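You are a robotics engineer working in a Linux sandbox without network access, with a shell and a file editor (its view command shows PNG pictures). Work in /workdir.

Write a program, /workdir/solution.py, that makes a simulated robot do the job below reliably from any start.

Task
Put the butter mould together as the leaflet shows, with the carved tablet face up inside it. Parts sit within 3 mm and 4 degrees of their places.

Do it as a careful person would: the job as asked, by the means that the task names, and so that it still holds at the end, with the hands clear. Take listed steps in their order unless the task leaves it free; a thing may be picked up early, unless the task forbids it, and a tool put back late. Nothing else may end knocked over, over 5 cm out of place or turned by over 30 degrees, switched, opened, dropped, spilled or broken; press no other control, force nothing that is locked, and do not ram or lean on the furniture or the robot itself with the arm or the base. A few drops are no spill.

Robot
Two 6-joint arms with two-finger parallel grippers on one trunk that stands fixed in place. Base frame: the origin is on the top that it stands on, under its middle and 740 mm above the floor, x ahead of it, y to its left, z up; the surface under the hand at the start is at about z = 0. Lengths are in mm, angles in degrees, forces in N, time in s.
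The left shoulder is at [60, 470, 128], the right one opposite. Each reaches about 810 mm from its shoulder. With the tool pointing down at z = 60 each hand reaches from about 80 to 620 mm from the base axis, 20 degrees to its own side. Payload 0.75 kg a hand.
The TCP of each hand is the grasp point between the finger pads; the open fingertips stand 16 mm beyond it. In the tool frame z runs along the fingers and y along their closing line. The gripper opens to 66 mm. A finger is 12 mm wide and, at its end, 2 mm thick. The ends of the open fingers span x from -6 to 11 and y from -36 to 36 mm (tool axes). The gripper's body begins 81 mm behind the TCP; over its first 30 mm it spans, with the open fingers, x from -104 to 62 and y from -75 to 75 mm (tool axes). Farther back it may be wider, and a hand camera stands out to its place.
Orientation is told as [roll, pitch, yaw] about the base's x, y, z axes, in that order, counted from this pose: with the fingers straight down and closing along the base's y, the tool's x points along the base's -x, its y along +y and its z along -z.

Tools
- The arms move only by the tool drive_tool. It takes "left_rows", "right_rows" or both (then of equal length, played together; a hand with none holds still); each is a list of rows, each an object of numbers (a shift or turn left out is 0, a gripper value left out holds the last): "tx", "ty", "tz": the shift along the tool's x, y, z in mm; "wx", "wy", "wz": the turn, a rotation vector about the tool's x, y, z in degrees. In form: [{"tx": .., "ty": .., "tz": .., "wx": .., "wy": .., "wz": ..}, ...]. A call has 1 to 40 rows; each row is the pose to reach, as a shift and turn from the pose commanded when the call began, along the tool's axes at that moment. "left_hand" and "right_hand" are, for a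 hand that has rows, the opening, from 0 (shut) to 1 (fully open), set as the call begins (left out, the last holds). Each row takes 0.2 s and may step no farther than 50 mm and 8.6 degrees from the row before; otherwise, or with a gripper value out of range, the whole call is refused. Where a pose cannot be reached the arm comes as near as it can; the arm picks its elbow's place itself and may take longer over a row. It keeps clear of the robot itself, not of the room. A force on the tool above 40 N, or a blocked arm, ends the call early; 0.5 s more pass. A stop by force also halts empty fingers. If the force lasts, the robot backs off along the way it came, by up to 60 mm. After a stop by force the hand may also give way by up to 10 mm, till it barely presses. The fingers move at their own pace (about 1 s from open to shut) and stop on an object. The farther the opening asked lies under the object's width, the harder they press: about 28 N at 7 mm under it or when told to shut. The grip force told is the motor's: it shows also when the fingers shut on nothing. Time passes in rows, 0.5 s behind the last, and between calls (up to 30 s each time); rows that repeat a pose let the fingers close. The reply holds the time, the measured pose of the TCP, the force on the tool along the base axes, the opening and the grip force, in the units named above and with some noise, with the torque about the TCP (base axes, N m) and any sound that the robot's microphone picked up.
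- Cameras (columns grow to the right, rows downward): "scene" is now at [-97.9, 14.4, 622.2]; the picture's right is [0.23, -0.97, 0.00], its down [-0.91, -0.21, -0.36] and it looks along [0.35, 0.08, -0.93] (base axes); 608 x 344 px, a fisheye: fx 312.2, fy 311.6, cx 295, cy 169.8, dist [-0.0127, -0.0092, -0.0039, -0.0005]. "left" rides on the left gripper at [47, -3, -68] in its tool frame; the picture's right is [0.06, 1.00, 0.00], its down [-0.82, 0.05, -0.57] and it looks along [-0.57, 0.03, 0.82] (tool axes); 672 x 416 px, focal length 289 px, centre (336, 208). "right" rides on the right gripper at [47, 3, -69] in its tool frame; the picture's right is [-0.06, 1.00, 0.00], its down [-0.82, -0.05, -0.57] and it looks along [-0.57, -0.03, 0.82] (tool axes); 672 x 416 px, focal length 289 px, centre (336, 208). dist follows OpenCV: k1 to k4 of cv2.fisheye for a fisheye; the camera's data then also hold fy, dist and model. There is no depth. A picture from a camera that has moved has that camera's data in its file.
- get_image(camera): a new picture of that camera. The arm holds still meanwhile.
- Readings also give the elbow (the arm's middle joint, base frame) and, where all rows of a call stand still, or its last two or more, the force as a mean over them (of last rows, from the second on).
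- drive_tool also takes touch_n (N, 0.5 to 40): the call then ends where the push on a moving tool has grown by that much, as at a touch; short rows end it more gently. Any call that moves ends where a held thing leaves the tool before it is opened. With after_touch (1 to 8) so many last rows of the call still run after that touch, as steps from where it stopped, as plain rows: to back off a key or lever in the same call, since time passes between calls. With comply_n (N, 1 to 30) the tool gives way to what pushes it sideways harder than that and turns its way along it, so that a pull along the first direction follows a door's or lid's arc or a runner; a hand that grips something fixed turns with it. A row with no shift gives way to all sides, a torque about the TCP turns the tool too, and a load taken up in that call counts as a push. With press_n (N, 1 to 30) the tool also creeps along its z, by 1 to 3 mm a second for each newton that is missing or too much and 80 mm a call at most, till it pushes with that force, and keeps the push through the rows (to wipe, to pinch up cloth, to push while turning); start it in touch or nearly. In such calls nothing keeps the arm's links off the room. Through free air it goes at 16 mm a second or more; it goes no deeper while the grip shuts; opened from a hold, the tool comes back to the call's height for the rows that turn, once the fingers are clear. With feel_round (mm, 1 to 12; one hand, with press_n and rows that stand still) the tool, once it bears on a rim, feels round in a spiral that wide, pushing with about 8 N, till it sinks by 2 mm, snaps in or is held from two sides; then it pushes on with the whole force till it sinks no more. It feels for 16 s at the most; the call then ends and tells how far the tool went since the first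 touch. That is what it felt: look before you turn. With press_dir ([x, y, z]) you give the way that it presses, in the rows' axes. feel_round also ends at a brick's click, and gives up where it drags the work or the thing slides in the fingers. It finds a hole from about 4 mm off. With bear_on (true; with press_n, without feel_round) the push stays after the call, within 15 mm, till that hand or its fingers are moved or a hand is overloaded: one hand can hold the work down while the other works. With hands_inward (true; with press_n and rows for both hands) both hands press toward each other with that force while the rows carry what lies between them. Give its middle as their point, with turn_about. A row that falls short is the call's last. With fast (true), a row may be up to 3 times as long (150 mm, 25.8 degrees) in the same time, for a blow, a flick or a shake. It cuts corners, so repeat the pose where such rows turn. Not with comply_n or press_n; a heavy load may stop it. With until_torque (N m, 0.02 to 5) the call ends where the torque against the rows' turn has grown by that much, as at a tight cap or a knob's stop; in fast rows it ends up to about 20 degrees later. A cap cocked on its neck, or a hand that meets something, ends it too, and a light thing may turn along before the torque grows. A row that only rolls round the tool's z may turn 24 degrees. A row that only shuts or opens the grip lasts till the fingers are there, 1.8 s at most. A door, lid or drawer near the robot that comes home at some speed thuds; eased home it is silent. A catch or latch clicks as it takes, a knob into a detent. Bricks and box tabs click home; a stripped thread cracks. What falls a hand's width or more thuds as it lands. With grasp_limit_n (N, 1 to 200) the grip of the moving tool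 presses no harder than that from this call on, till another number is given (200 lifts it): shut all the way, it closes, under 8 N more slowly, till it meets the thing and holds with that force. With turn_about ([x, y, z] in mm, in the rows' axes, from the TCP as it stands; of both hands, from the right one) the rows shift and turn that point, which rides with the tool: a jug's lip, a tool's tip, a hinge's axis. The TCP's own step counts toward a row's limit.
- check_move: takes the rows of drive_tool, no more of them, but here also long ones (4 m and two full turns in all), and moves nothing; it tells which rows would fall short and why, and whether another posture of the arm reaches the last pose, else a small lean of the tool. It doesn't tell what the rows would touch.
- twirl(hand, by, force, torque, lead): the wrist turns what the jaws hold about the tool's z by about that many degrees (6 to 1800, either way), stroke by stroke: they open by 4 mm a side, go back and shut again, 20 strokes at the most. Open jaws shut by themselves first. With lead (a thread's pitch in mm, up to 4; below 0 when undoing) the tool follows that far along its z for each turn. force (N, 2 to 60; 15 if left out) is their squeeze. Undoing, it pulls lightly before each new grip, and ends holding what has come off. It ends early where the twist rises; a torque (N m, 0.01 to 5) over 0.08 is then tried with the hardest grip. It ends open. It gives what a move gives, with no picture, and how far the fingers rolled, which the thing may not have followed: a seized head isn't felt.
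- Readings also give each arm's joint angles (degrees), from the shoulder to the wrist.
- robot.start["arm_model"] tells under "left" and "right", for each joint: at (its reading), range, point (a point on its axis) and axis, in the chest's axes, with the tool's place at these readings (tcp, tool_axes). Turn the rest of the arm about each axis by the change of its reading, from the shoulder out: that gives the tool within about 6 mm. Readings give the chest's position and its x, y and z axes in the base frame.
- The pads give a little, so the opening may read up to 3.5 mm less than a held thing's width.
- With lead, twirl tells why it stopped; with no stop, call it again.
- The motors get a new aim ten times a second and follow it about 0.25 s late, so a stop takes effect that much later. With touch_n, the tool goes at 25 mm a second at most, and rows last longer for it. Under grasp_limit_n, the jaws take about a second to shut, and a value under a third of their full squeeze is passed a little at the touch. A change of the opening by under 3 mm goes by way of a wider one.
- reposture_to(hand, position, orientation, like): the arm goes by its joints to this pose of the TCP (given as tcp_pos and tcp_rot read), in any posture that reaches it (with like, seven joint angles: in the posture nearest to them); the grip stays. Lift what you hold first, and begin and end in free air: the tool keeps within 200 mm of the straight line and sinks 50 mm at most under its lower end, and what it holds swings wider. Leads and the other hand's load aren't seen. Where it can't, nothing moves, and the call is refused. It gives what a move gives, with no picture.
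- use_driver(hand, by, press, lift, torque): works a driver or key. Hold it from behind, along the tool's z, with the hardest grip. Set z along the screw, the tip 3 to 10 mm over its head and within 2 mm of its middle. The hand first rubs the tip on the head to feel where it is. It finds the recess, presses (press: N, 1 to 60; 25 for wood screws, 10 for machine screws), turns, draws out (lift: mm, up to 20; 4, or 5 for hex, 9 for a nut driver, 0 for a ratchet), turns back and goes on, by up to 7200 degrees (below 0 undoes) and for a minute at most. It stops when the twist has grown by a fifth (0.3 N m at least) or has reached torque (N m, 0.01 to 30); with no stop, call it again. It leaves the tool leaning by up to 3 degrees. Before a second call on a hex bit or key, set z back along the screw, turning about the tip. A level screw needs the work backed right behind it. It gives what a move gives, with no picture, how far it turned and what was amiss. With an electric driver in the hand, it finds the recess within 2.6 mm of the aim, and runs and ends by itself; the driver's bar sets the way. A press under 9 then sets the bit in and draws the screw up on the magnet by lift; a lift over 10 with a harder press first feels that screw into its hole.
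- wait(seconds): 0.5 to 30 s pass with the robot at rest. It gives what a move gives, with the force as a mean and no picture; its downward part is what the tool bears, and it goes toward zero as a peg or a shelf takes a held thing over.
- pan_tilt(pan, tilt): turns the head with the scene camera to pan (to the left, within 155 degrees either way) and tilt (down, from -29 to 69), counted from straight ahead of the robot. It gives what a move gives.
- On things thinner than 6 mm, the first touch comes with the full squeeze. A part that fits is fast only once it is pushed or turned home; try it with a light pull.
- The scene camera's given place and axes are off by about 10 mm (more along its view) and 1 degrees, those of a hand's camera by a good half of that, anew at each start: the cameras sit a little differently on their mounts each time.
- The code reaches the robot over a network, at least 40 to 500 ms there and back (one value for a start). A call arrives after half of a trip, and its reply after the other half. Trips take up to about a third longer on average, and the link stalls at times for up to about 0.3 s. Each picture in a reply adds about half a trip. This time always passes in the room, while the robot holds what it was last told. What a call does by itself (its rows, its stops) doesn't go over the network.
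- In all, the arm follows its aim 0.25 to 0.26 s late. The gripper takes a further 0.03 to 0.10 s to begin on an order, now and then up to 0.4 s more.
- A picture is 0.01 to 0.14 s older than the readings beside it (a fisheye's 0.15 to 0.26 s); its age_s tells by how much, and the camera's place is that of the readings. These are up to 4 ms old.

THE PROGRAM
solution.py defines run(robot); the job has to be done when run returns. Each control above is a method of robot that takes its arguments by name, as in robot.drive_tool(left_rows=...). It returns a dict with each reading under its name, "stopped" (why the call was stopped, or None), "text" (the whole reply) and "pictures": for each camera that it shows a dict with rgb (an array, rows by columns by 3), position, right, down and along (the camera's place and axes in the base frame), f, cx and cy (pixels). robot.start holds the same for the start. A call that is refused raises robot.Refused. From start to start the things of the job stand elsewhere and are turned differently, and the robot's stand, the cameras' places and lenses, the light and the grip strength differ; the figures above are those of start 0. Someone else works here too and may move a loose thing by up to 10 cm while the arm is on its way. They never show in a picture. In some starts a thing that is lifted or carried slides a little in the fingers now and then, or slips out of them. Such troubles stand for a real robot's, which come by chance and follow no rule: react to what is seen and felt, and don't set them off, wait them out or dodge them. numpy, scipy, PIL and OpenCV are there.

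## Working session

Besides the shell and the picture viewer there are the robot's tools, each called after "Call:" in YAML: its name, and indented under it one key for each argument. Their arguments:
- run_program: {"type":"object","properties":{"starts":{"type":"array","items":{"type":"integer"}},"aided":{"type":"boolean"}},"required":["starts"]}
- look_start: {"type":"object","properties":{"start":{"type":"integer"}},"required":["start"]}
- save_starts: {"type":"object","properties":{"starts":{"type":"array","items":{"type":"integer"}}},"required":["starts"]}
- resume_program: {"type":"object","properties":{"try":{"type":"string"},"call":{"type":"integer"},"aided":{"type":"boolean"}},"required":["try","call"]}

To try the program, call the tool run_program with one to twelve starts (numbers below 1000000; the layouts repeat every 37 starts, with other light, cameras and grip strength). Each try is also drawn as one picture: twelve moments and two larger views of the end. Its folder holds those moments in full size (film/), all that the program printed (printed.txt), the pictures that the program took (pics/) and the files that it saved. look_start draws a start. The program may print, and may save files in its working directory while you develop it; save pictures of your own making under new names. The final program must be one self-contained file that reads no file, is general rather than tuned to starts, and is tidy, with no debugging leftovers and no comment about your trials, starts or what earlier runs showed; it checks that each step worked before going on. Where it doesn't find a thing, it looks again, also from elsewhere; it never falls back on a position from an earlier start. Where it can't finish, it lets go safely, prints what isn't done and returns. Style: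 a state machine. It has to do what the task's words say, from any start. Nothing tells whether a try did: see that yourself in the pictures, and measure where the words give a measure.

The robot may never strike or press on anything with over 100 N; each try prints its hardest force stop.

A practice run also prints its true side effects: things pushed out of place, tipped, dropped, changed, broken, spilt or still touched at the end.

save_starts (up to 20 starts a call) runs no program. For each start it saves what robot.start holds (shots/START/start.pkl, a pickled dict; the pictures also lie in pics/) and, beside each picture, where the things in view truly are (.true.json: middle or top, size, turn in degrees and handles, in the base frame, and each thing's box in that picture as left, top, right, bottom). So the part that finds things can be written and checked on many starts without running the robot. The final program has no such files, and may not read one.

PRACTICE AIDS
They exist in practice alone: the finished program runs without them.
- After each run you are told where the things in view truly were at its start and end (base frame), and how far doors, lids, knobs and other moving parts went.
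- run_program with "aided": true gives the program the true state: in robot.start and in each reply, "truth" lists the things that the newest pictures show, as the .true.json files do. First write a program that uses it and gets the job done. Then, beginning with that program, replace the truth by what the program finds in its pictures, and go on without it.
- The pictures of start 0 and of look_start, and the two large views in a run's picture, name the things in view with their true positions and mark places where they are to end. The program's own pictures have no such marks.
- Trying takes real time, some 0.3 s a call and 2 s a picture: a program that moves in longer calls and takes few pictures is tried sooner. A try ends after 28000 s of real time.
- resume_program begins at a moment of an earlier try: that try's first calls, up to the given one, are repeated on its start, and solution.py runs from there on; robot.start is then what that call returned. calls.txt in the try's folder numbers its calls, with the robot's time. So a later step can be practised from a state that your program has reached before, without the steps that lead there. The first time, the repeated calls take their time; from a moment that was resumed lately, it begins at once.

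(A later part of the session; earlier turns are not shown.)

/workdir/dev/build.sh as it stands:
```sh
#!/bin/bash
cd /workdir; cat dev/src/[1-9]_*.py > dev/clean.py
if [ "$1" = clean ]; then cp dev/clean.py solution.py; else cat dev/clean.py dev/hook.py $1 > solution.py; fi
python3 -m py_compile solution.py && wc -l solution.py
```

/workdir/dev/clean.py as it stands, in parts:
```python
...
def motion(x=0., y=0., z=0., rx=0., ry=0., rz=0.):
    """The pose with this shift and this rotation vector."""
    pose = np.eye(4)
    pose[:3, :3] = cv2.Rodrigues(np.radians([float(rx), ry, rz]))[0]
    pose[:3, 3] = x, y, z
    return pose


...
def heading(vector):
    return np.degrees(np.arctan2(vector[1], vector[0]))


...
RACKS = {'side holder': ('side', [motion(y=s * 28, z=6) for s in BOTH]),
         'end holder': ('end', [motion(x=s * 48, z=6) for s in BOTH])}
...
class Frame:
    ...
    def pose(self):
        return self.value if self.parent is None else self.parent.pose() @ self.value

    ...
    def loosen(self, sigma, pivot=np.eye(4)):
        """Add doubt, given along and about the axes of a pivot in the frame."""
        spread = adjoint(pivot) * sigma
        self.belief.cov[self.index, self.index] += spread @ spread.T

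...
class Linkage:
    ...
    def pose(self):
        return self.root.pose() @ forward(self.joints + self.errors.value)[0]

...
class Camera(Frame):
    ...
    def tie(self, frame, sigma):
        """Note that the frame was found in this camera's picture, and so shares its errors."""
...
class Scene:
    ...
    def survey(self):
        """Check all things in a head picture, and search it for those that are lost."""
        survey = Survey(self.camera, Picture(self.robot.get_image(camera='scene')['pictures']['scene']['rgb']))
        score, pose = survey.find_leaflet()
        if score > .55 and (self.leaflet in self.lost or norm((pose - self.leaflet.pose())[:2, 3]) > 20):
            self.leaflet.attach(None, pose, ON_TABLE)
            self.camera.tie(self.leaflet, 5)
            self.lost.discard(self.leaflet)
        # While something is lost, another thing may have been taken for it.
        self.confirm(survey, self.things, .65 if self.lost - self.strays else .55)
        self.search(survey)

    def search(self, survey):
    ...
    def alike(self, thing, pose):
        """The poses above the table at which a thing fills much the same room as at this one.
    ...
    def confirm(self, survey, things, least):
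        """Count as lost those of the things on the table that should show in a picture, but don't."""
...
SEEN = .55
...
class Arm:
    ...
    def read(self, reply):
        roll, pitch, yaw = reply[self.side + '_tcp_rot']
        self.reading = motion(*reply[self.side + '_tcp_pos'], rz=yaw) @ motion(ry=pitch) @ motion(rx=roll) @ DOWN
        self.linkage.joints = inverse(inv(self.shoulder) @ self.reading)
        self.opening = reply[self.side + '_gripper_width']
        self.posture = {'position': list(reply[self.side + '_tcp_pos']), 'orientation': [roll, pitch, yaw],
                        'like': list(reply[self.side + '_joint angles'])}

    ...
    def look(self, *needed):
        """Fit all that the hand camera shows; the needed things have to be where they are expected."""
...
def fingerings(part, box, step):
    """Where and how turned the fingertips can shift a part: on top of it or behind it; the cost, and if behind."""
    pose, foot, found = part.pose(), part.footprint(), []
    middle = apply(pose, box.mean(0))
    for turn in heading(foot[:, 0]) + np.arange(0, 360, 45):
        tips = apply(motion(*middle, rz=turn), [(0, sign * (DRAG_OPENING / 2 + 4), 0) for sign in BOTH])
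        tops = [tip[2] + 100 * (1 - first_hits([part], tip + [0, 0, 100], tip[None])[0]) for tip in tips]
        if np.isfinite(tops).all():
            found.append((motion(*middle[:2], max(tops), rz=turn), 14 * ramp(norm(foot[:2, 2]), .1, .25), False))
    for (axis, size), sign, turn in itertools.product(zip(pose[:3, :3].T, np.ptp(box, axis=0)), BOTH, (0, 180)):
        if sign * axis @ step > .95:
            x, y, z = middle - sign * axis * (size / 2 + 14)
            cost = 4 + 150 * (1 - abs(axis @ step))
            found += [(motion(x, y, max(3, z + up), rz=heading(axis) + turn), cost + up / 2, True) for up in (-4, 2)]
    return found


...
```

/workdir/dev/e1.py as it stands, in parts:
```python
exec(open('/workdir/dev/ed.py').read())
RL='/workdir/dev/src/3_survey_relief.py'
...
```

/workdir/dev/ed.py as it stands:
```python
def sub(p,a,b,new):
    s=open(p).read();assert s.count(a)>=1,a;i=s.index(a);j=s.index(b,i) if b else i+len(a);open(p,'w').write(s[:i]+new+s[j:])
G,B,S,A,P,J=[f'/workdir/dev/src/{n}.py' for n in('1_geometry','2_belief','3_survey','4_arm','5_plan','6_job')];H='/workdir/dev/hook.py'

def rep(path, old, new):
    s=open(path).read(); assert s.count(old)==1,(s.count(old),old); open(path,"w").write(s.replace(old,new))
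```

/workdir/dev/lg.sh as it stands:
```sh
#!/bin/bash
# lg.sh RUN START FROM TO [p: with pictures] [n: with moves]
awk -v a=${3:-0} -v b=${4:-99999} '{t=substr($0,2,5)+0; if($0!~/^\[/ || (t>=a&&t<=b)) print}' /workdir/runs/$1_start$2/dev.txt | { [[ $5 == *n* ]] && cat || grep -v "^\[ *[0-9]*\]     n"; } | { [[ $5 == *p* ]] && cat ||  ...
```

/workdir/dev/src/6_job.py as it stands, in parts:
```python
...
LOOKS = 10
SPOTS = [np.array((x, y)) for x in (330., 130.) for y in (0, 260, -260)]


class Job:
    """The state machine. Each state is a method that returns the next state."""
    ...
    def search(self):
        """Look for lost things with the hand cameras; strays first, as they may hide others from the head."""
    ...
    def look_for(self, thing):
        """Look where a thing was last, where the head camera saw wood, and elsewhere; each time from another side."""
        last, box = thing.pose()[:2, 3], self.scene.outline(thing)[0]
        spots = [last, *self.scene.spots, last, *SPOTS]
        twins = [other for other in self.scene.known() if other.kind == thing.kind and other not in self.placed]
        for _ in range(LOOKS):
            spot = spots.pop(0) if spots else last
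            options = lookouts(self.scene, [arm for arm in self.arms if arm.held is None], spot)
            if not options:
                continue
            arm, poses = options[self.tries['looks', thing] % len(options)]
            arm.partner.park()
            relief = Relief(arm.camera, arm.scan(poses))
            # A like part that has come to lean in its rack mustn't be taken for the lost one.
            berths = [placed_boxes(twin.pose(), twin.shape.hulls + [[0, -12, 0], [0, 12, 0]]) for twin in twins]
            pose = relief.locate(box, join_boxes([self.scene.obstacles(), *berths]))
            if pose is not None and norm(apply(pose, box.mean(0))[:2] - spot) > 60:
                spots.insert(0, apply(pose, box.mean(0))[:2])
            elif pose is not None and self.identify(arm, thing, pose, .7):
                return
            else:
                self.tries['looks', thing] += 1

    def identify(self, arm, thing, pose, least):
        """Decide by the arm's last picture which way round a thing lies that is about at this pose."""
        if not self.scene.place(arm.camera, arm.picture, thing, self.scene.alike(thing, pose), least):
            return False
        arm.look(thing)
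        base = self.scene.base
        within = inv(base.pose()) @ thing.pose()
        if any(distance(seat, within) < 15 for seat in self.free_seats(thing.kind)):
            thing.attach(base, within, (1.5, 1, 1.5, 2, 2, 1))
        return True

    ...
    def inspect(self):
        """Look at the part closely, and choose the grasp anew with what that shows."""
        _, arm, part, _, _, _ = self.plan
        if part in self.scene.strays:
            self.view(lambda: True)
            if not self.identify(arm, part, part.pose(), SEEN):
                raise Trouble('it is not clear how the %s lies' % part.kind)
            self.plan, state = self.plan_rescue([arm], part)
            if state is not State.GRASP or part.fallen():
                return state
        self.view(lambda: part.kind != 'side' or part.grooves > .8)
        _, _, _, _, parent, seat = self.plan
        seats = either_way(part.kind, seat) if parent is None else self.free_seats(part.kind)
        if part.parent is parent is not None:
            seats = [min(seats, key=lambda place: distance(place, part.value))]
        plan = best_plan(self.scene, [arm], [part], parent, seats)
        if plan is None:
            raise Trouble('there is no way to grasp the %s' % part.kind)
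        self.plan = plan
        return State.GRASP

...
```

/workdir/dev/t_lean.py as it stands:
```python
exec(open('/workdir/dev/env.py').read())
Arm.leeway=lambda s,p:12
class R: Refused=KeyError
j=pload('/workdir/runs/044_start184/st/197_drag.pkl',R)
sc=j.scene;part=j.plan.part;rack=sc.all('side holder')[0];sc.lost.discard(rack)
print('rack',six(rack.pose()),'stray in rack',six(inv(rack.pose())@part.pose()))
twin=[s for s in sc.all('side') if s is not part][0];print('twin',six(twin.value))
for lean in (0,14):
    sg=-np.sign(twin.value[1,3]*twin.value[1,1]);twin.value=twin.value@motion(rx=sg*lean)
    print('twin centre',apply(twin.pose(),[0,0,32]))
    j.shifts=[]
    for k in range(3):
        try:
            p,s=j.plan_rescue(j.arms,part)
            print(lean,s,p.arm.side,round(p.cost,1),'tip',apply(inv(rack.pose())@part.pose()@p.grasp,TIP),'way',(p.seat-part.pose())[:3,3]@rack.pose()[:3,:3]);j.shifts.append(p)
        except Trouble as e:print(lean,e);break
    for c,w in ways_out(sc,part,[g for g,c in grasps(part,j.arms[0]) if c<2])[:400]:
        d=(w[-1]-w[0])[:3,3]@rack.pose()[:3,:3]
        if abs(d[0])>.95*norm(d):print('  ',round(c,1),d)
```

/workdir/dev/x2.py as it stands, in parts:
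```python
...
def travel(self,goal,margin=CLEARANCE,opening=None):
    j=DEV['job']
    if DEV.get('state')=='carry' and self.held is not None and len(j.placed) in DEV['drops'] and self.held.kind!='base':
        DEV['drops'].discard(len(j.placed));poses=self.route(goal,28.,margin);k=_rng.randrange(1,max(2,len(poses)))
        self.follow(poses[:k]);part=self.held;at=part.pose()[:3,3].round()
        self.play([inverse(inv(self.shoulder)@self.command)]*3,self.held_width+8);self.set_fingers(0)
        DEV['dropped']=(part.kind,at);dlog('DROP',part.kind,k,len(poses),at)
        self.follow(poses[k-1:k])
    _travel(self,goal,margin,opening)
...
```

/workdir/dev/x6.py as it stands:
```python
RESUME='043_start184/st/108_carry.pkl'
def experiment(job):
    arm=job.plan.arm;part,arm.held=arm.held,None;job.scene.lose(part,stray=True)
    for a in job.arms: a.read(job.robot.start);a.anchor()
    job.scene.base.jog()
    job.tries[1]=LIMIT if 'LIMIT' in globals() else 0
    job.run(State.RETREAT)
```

View /workdir/pics/a.png

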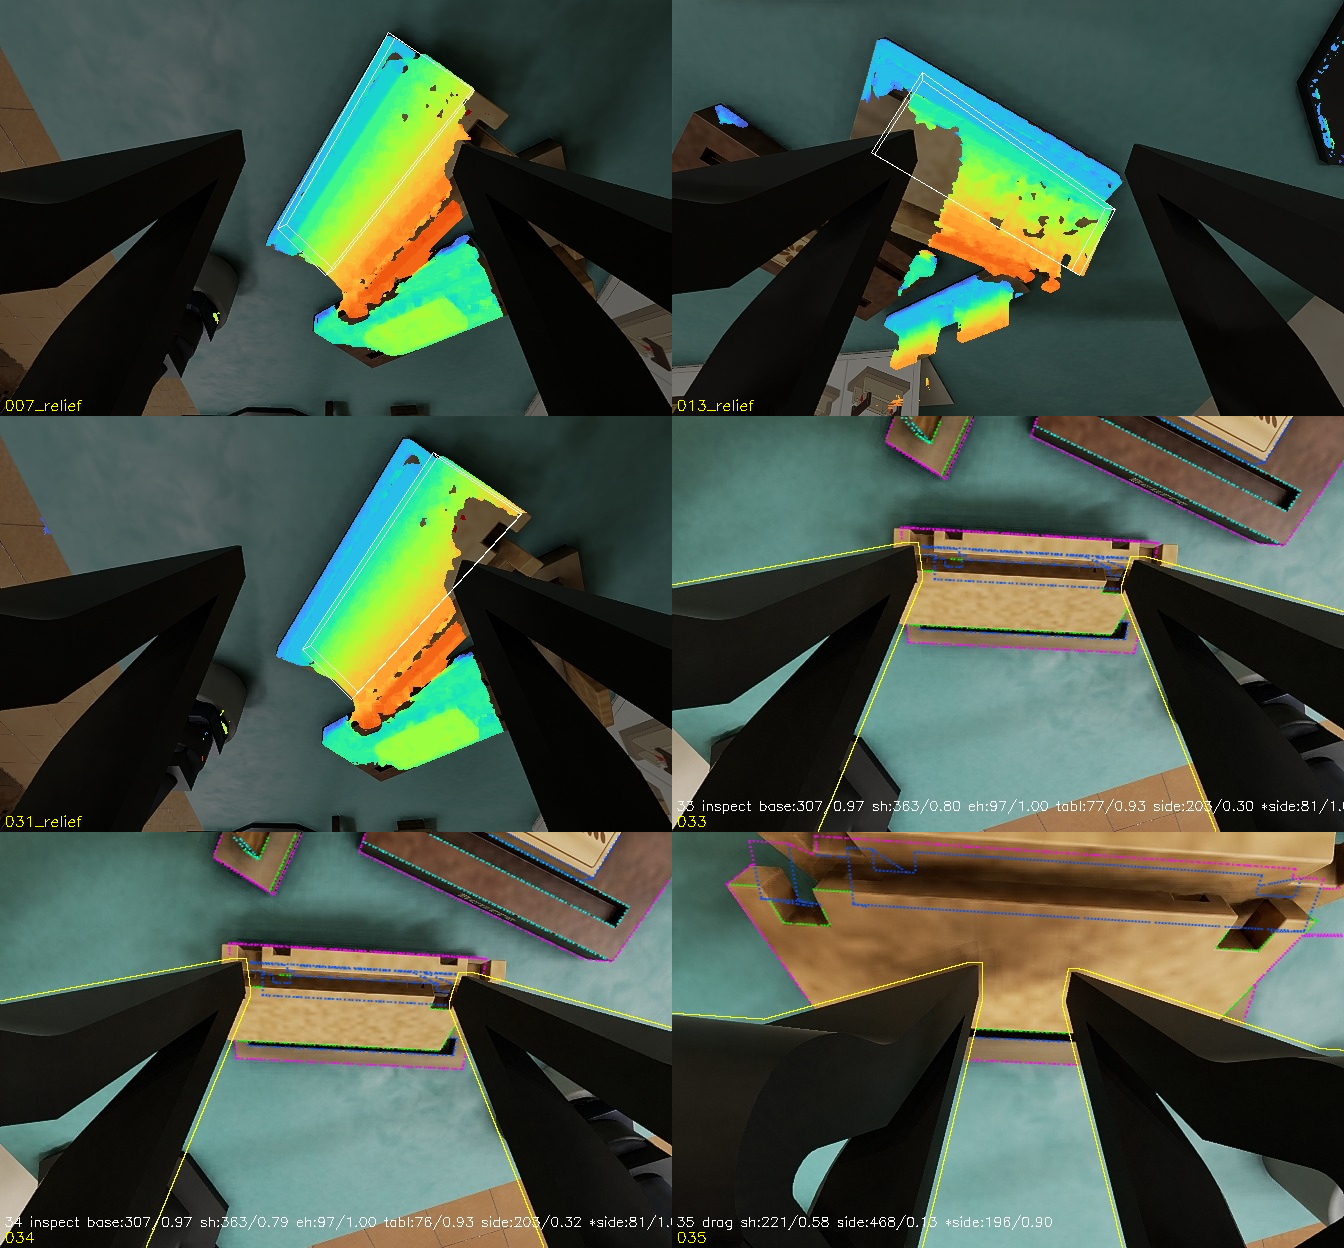

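```bash
cd /workdir; grep -n -A8 "if part in self.scene.strays:" dev/src/6_job.py; python3 - <<'E'
exec(open('/workdir/dev/ed.py').read())
rep(S, """        # While something is lost, another thing may have been taken for it.
        self.confirm(survey, self.things, .65 if self.lost - self.strays else .55)
        self.search(survey)
""", """        standing = set(self.things) - self.lost - self.strays
        self.unsettle()
        # While something is lost, another thing may have been taken for it.
        self.confirm(survey, self.things, .65 if self.lost - self.strays else .55)
        self.search(survey)
        # What shows nowhere may be under a stray that hasn't been found yet.
        for thing in standing & self.lost if self.strays & self.lost else ():
            self.lost.discard(thing)
            self.camera.tie(thing, 3)

    def unsettle(self):
        \"\"\"Allow for a stray having knocked the boards in the racks aslant.\"\"\"
        for thing in self.things if self.strays else ():
            if isinstance(thing.parent, Body) and thing.parent.kind in RACKS:
                thing.loosen((0, 1, 0, 8, 0, 0))
""")
rep(J, """            elif pose is not None and self.identify(arm, thing, pose, .7):
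                return
""", """            elif pose is not None and (self.identify(arm, thing, [pose], .7)
                                       or self.identify(arm, thing, pose @ BESIDE, .8)):
                return
""")
rep(J, """    def identify(self, arm, thing, pose, least):
        \"\"\"Decide by the arm's last picture which way round a thing lies that is about at this pose.\"\"\"
        if not self.scene.place(arm.camera, arm.picture, thing, self.scene.alike(thing, pose), least):
            return False
        arm.look(thing)
""", """    def identify(self, arm, thing, poses, least):
        \"\"\"Decide by the arm's last picture which way round a thing lies that is about at one of these poses.\"\"\"
        poses = [turned for pose in poses for turned in self.scene.alike(thing, pose)]
        if not self.scene.place(arm.camera, arm.picture, thing, poses, least):
            return False
        self.scene.unsettle()
        arm.look(thing)
""")
rep(J, "self.identify(arm, part, part.pose(), SEEN)", "self.identify(arm, part, [part.pose()], SEEN)")
rep(J, """SPOTS = [np.array((x, y)) for x in (330., 130.) for y in (0, 260, -260)]
""", """SPOTS = [np.array((x, y)) for x in (330., 130.) for y in (0, 260, -260)]
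# Where a half hidden board may lie from the pose that its surface suggests.
BESIDE = np.array([motion(x=11), motion(x=-11), motion(z=11), motion(z=-11)])
""")
rep(P, """            found += [(motion(x, y, max(3, z + up), rz=heading(axis) + turn), cost + up / 2, True) for up in (-4, 2)]
""", """            for up, aside in ((-4, 0), (2, 0), (-8, 17), (-8, -17)):
                place = motion(x, y, max(3, z + up), rz=heading(axis) + turn) @ motion(y=aside)
                found.append((place, cost + (up + abs(aside)) / 2, True))
""")
E
sed -i '/for c,w in ways_out/,$d' dev/t_lean.py; python3 dev/t_lean.py
```

```text
326:        if part in self.scene.strays:
327-            self.view(lambda: True)
328-            if not self.identify(arm, part, part.pose(), SEEN):
329-                raise Trouble('it is not clear how the %s lies' % part.kind)
330-            self.plan, state = self.plan_rescue([arm], part)
331-            if state is not State.GRASP or part.fallen():
332-                return state
333-        self.view(lambda: part.kind != 'side' or part.grooves > .8)
334-        _, _, _, _, parent, seat = self.plan
rack [174.   146.58   0.02   0.06  -0.01  63.6 ] stray in rack [  15.35   24.9    21.13    0.21   85.2  -158.49]
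twin [   0.21  -27.99    5.95    0.12   -0.59 -179.95]
twin centre [198.98 134.34  37.95]
0 State.DRAG left 20.9 tip [15.3  -1.79 47.17] way [ 38.86 144.88  -0.14]
0 State.DRAG left 20.9 tip [15.3  -1.79 47.17] way [-38.78 144.9   -0.08]
0 State.DRAG left 23.3 tip [15.3  -1.79 47.17] way [218.13  28.66  -0.17]
twin centre [205.92 130.9   37.05]
14 State.PUSH left 15.6 tip [-90.71  15.23  30.5 ] way [220.    -0.06  -0.15]
14 State.DRAG left 18.9 tip [15.3  -1.79 47.17] way [-38.78 144.9   -0.08]
14 State.DRAG left 18.9 tip [15.3  -1.79 47.17] way [ 38.86 144.88  -0.14]
```

```bash
cd /workdir; dev/build.sh dev/x6.py
```

```text
2549 solution.py
```

Call:
resume_program:
  try: "042_start184"
  call: 112
  aided: true

```text
start 184: the program ran to its end; ended at 798 s after 346 calls; force stops 0; side effects: none; picture: runs/045_start184/film.png
truly, at the start (base frame, mm): butter mould base middle [184.0, -162.0, 14.0], turned -67.0 degrees; carved tablet middle [186.0, -650.0, 9.0], turned -154.0 degrees; grooved side middle [156.0, 154.0, 38.0], turned -117.0 degrees; end board middle [339.0, 141.0, 34.0], turned -54.0 degrees; wooden clamp middle [469.0, -521.0, 23.0], turned 19.0 degrees; grooved side middle [206.0, 129.0, 38.0], turned -117.0 degrees; end board middle [396.0, 64.0, 34.0], turned -54.0 degrees; wooden clamp middle [183.0, -382.0, 23.0], turned -169.0 degrees; butter rammer middle [324.0, -389.0, 32.0], turned 102.0 degrees; end holder middle [368.0, 103.0, 8.0], turned -54.0 degrees; side holder middle [181.0, 141.0, 8.0], turned -117.0 degrees; leaflet middle [611.0, -137.0, 133.0], turned -79.0 degrees
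truly, at the end (base frame, mm): butter mould base middle [258.0, -30.0, 14.0], turned -136.0 degrees; carved tablet middle [259.0, -30.0, 30.0], turned 44.0 degrees; grooved side middle [281.0, -54.0, 51.0], turned 44.0 degrees; end board middle [297.0, 7.0, 55.0], turned -46.0 degrees; wooden clamp middle [206.0, -82.0, 76.0], turned 44.0 degrees; grooved side middle [235.0, -7.0, 51.0], turned -136.0 degrees; end board middle [220.0, -69.0, 55.0], turned -46.0 degrees; wooden clamp middle [312.0, 21.0, 76.0], turned 44.0 degrees; butter rammer middle [258.0, -31.0, 97.0], turned -136.0 degrees
The butter mould is together.
checks 32 cpu 58 real 830
```

```bash
cd /workdir; W=200 dev/lg.sh 045 184 0 480 | grep -v "touch\|in hand\|AIM\|ENTER\|RELEASE" | head -70
```

```text
[ 143] RETREAT call 110 left side w 39.9
[ 148] SURVEY call 113
[ 153] SEARCH call 115
[ 162] LOCATE 42308 (array([178., 161., 37.]), array([-0.01, -0.83, 0.56])) 0.8s
[ 162] PLACE side True merits [0.96 0.72 0.5 0.63] centre [178. 161. 37.] up [-0.01 -0.83 0.56] (-90, 0) true ([190.0, 155.0, 39.0], 56)
[ 169] CHOOSE call 124
[ 169] plan left side cost 15.3 grasp [109. -16. 22. 57. 0. 0.] at [157. 172. 21.] seat [ 255. 369. 21. -36. 57. -105.]
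[ 169] INSPECT call 125 left side w 66.0
[ 189] PLACE side True merits [0.87 0.7 0.46 0.61] centre [181. 160. 38.] up [ 0. -0.83 0.56] (-90, 0) true ([190.0, 155.0, 39.0], 56)
[ 189] plan left side cost 15.4 grasp [109. -16. 22. 56. -0. -0.] at [157. 171. 21.] seat [ 254. 369. 21. -35. 56. -105.]
[ 189] PUSH call 129 left side w 66.0
[ 220] SURVEY call 137
[ 225] SEARCH call 139
[ 235] LOCATE 20511 (array([200., 232., 23.]), array([-0.01, 1. , -0.01])) 0.8s
[ 245] LOCATE 34311 (array([198., 229., 23.]), array([ 0.01, -1. , 0.02])) 0.9s
[ 245] PLACE side True merits [0.62 0.48 0.64 0.93] centre [198. 229. 23.] up [-0.01 -1. -0.02] (-90, 0) true ([211.0, 226.0, 23.0], 90)
[ 251] CHOOSE call 155
[ 251] plan right side cost 2.4 grasp [ 10. -0. 53. 25. -0. 178.] at [197. 135. 7.] seat [ 0. -33. 19. 0. 0. 0.]
[ 251] INSPECT call 155 right side w 66.0
[ 256] plan right side cost 2.5 grasp [ 20. -0. 53. 25. -0. 178.] at [196. 135. 8.] seat [ 0. -33. 19. 0. 0. 0.]
[ 256] GRASP call 157 right side w 66.0
[ 274] TAKE right side miss [ 0.6 -0.2 0.4 0. -0.1 0. ] w 13.2 F [-0. -3. 2.]
[ 276] CARRY call 168 right side w 13.2
[ 302] SEAT call 180 right side w 13.2
[ 310] CHECK call 186 right side w 40.3
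[ 312] SEATED side [-0.5 -0.2 -0.2 0.2 0.3 0.1] true [-0.7 -0.2 0. ] tilt 0 err [ 0.4 -0.1 -0.2] others [0.7]
[ 312] SURVEY call 188
[ 316] CHOOSE call 190
[ 316] plan left side cost 4.2 grasp [ 3. -12. 32. 90. 0. 0.] at [173. 247. 23.] seat [ 160. 123. 152. 0. 69. -166.]
[ 316] INSPECT call 190 left side w 66.1
[ 327] PLACE side True merits [0.92 0.69 0.41 0.46] centre [201. 231. 23.] up [-0. -1. 0.] (-90, 0) true ([211.0, 226.0, 23.0], 90)
[ 327] plan left side cost 4.1 grasp [ -3. -12. 32. 0. -127. 127.] at [173. 247. 24.] seat [ 160. 123. 152. 0. 69. -166.]
[ 327] GRASP call 193 left side w 66.1
[ 354] TAKE left side miss [ 0.3 5.4 2.3 0.2 -0.3 0.2] w 63.3 F [0. 0. 8.]
[ 356] OFFER call 202 left side w 63.3
[ 362] TAKE_OVER call 205 left side w 63.3
[ 381] TAKE right side miss [-1.9 3.3 -1.4 -0.3 -0.4 0.1] w 14.0 F [-0. -7. -0.]
[ 389] CARRY call 220 right side w 14.0
[ 396] SET_DOWN call 222 right side w 13.8
[ 408] CHECK call 229 right side w 39.5
[ 410] SURVEY call 231
[ 414] CHOOSE call 233
[ 414] plan right side cost 5.7 grasp [ 19. -0. 52. 0. -0. 180.] at [ 82. -77. -0.] seat [ 0. 33. 19. 0. 0. 180.]
[ 414] INSPECT call 233 right side w 65.6
[ 419] plan right side cost 5.7 grasp [ 19. -0. 52. 0. -0. 180.] at [ 82. -77. -0.] seat [ 0. 33. 19. 0. 0. 180.]
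[ 419] GRASP call 235 right side w 65.6
[ 430] TAKE right side miss [ 0.3 -1. -0.9 -0.2 -0.3 0. ] w 13.3 F [-0. -2. 3.]
[ 432] CARRY call 242 right side w 13.3
[ 457] SEAT call 251 right side w 13.3
[ 465] CHECK call 257 right side w 40.3
[ 467] SEATED side [-0.1 0.3 -0.4 0.3 0.1 -0.1] true [ 0.7 -0.2 0. ] tilt 0 err [-0.7 0.4 -0.4] others [0.4 0.5]
[ 467] SURVEY call 259
[ 476] CHOOSE call 262
[ 476] plan left end cost 1.0 grasp [-5. 0. 44. 0. -8. 0.] at [331. 148. 5.] seat [-54. 0. 27. 0. 0. 90.]
[ 476] INSPECT call 262 left end w 66.0
[ 480] plan left end cost 0.9 grasp [-5. 0. 44. 0. -8. 0.] at [331. 147. 5.] seat [-54. 0. 27. 0. 0. 90.]
[ 480] GRASP call 264 left end w 66.0
```

View /workdir/runs/045_start184/film.png

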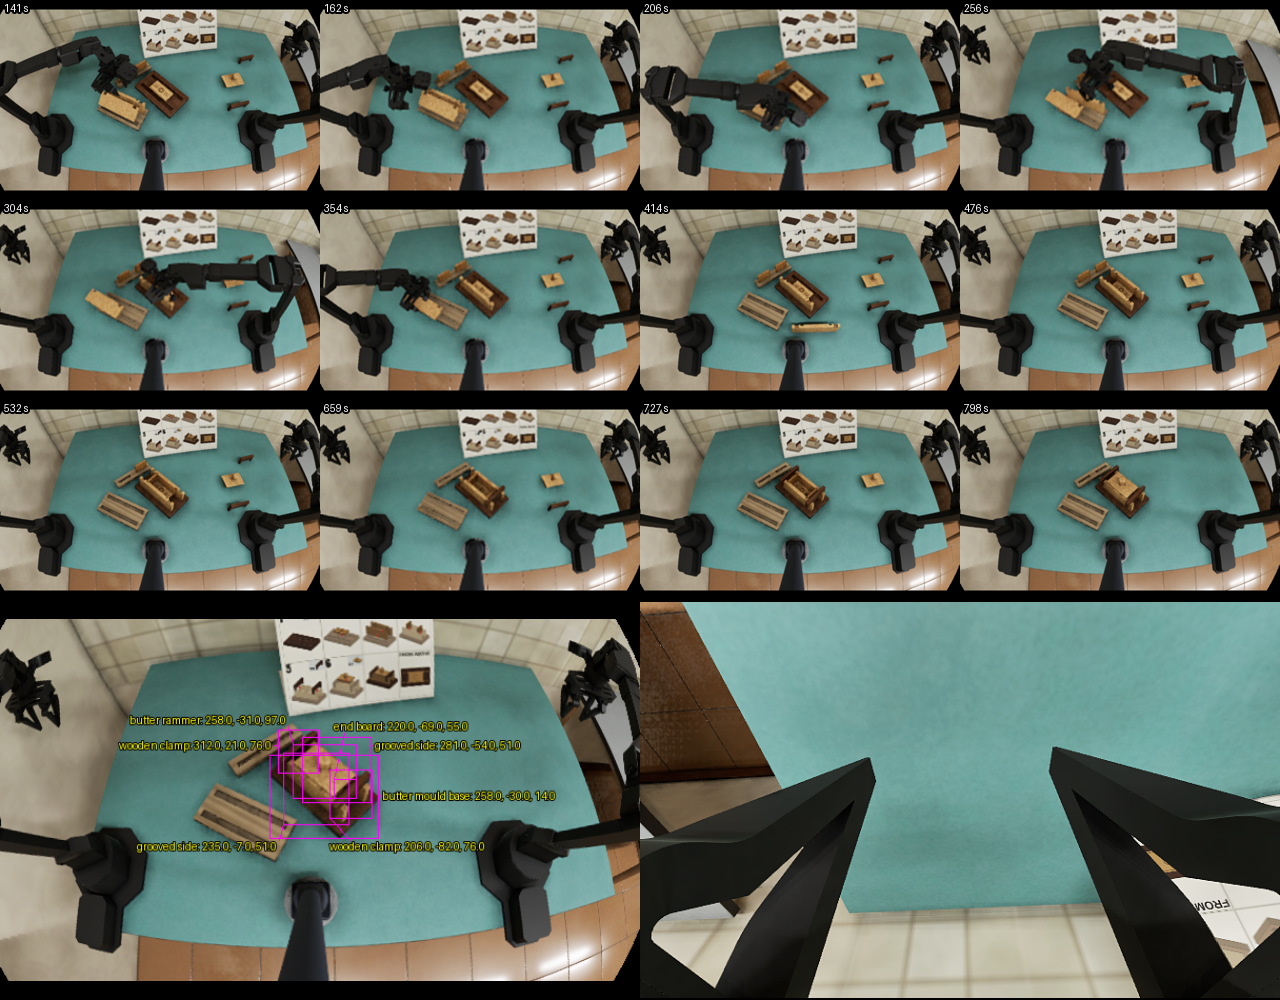

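```bash
cd /workdir; cp -r dev/src dev/src_045; sed -e "s/DEV\['drops'\]=set(_rng.sample.*/DEV['drops']={1,3}/" -e "s/k=_rng.randrange(1,max(2,len(poses)))/k=_rng.randrange(1,max(3,len(poses)\/\/2+1))/" dev/x2.py > dev/x7.py; diff dev/x2.py dev/x7.py; dev/build.sh dev/x7.py
```

```text
4c4
< _rng=_random.Random(int(time.time()*1e6)+os.getpid());DEV['drops']=set(_rng.sample(DROP_STEPS if 'DROP_STEPS' in globals() else range(1,7),3))
---
> _rng=_random.Random(int(time.time()*1e6)+os.getpid());DEV['drops']={1,3}
9c9
<         DEV['drops'].discard(len(j.placed));poses=self.route(goal,28.,margin);k=_rng.randrange(1,max(2,len(poses)))
---
>         DEV['drops'].discard(len(j.placed));poses=self.route(goal,28.,margin);k=_rng.randrange(1,max(3,len(poses)//2+1))
2565 solution.py
```

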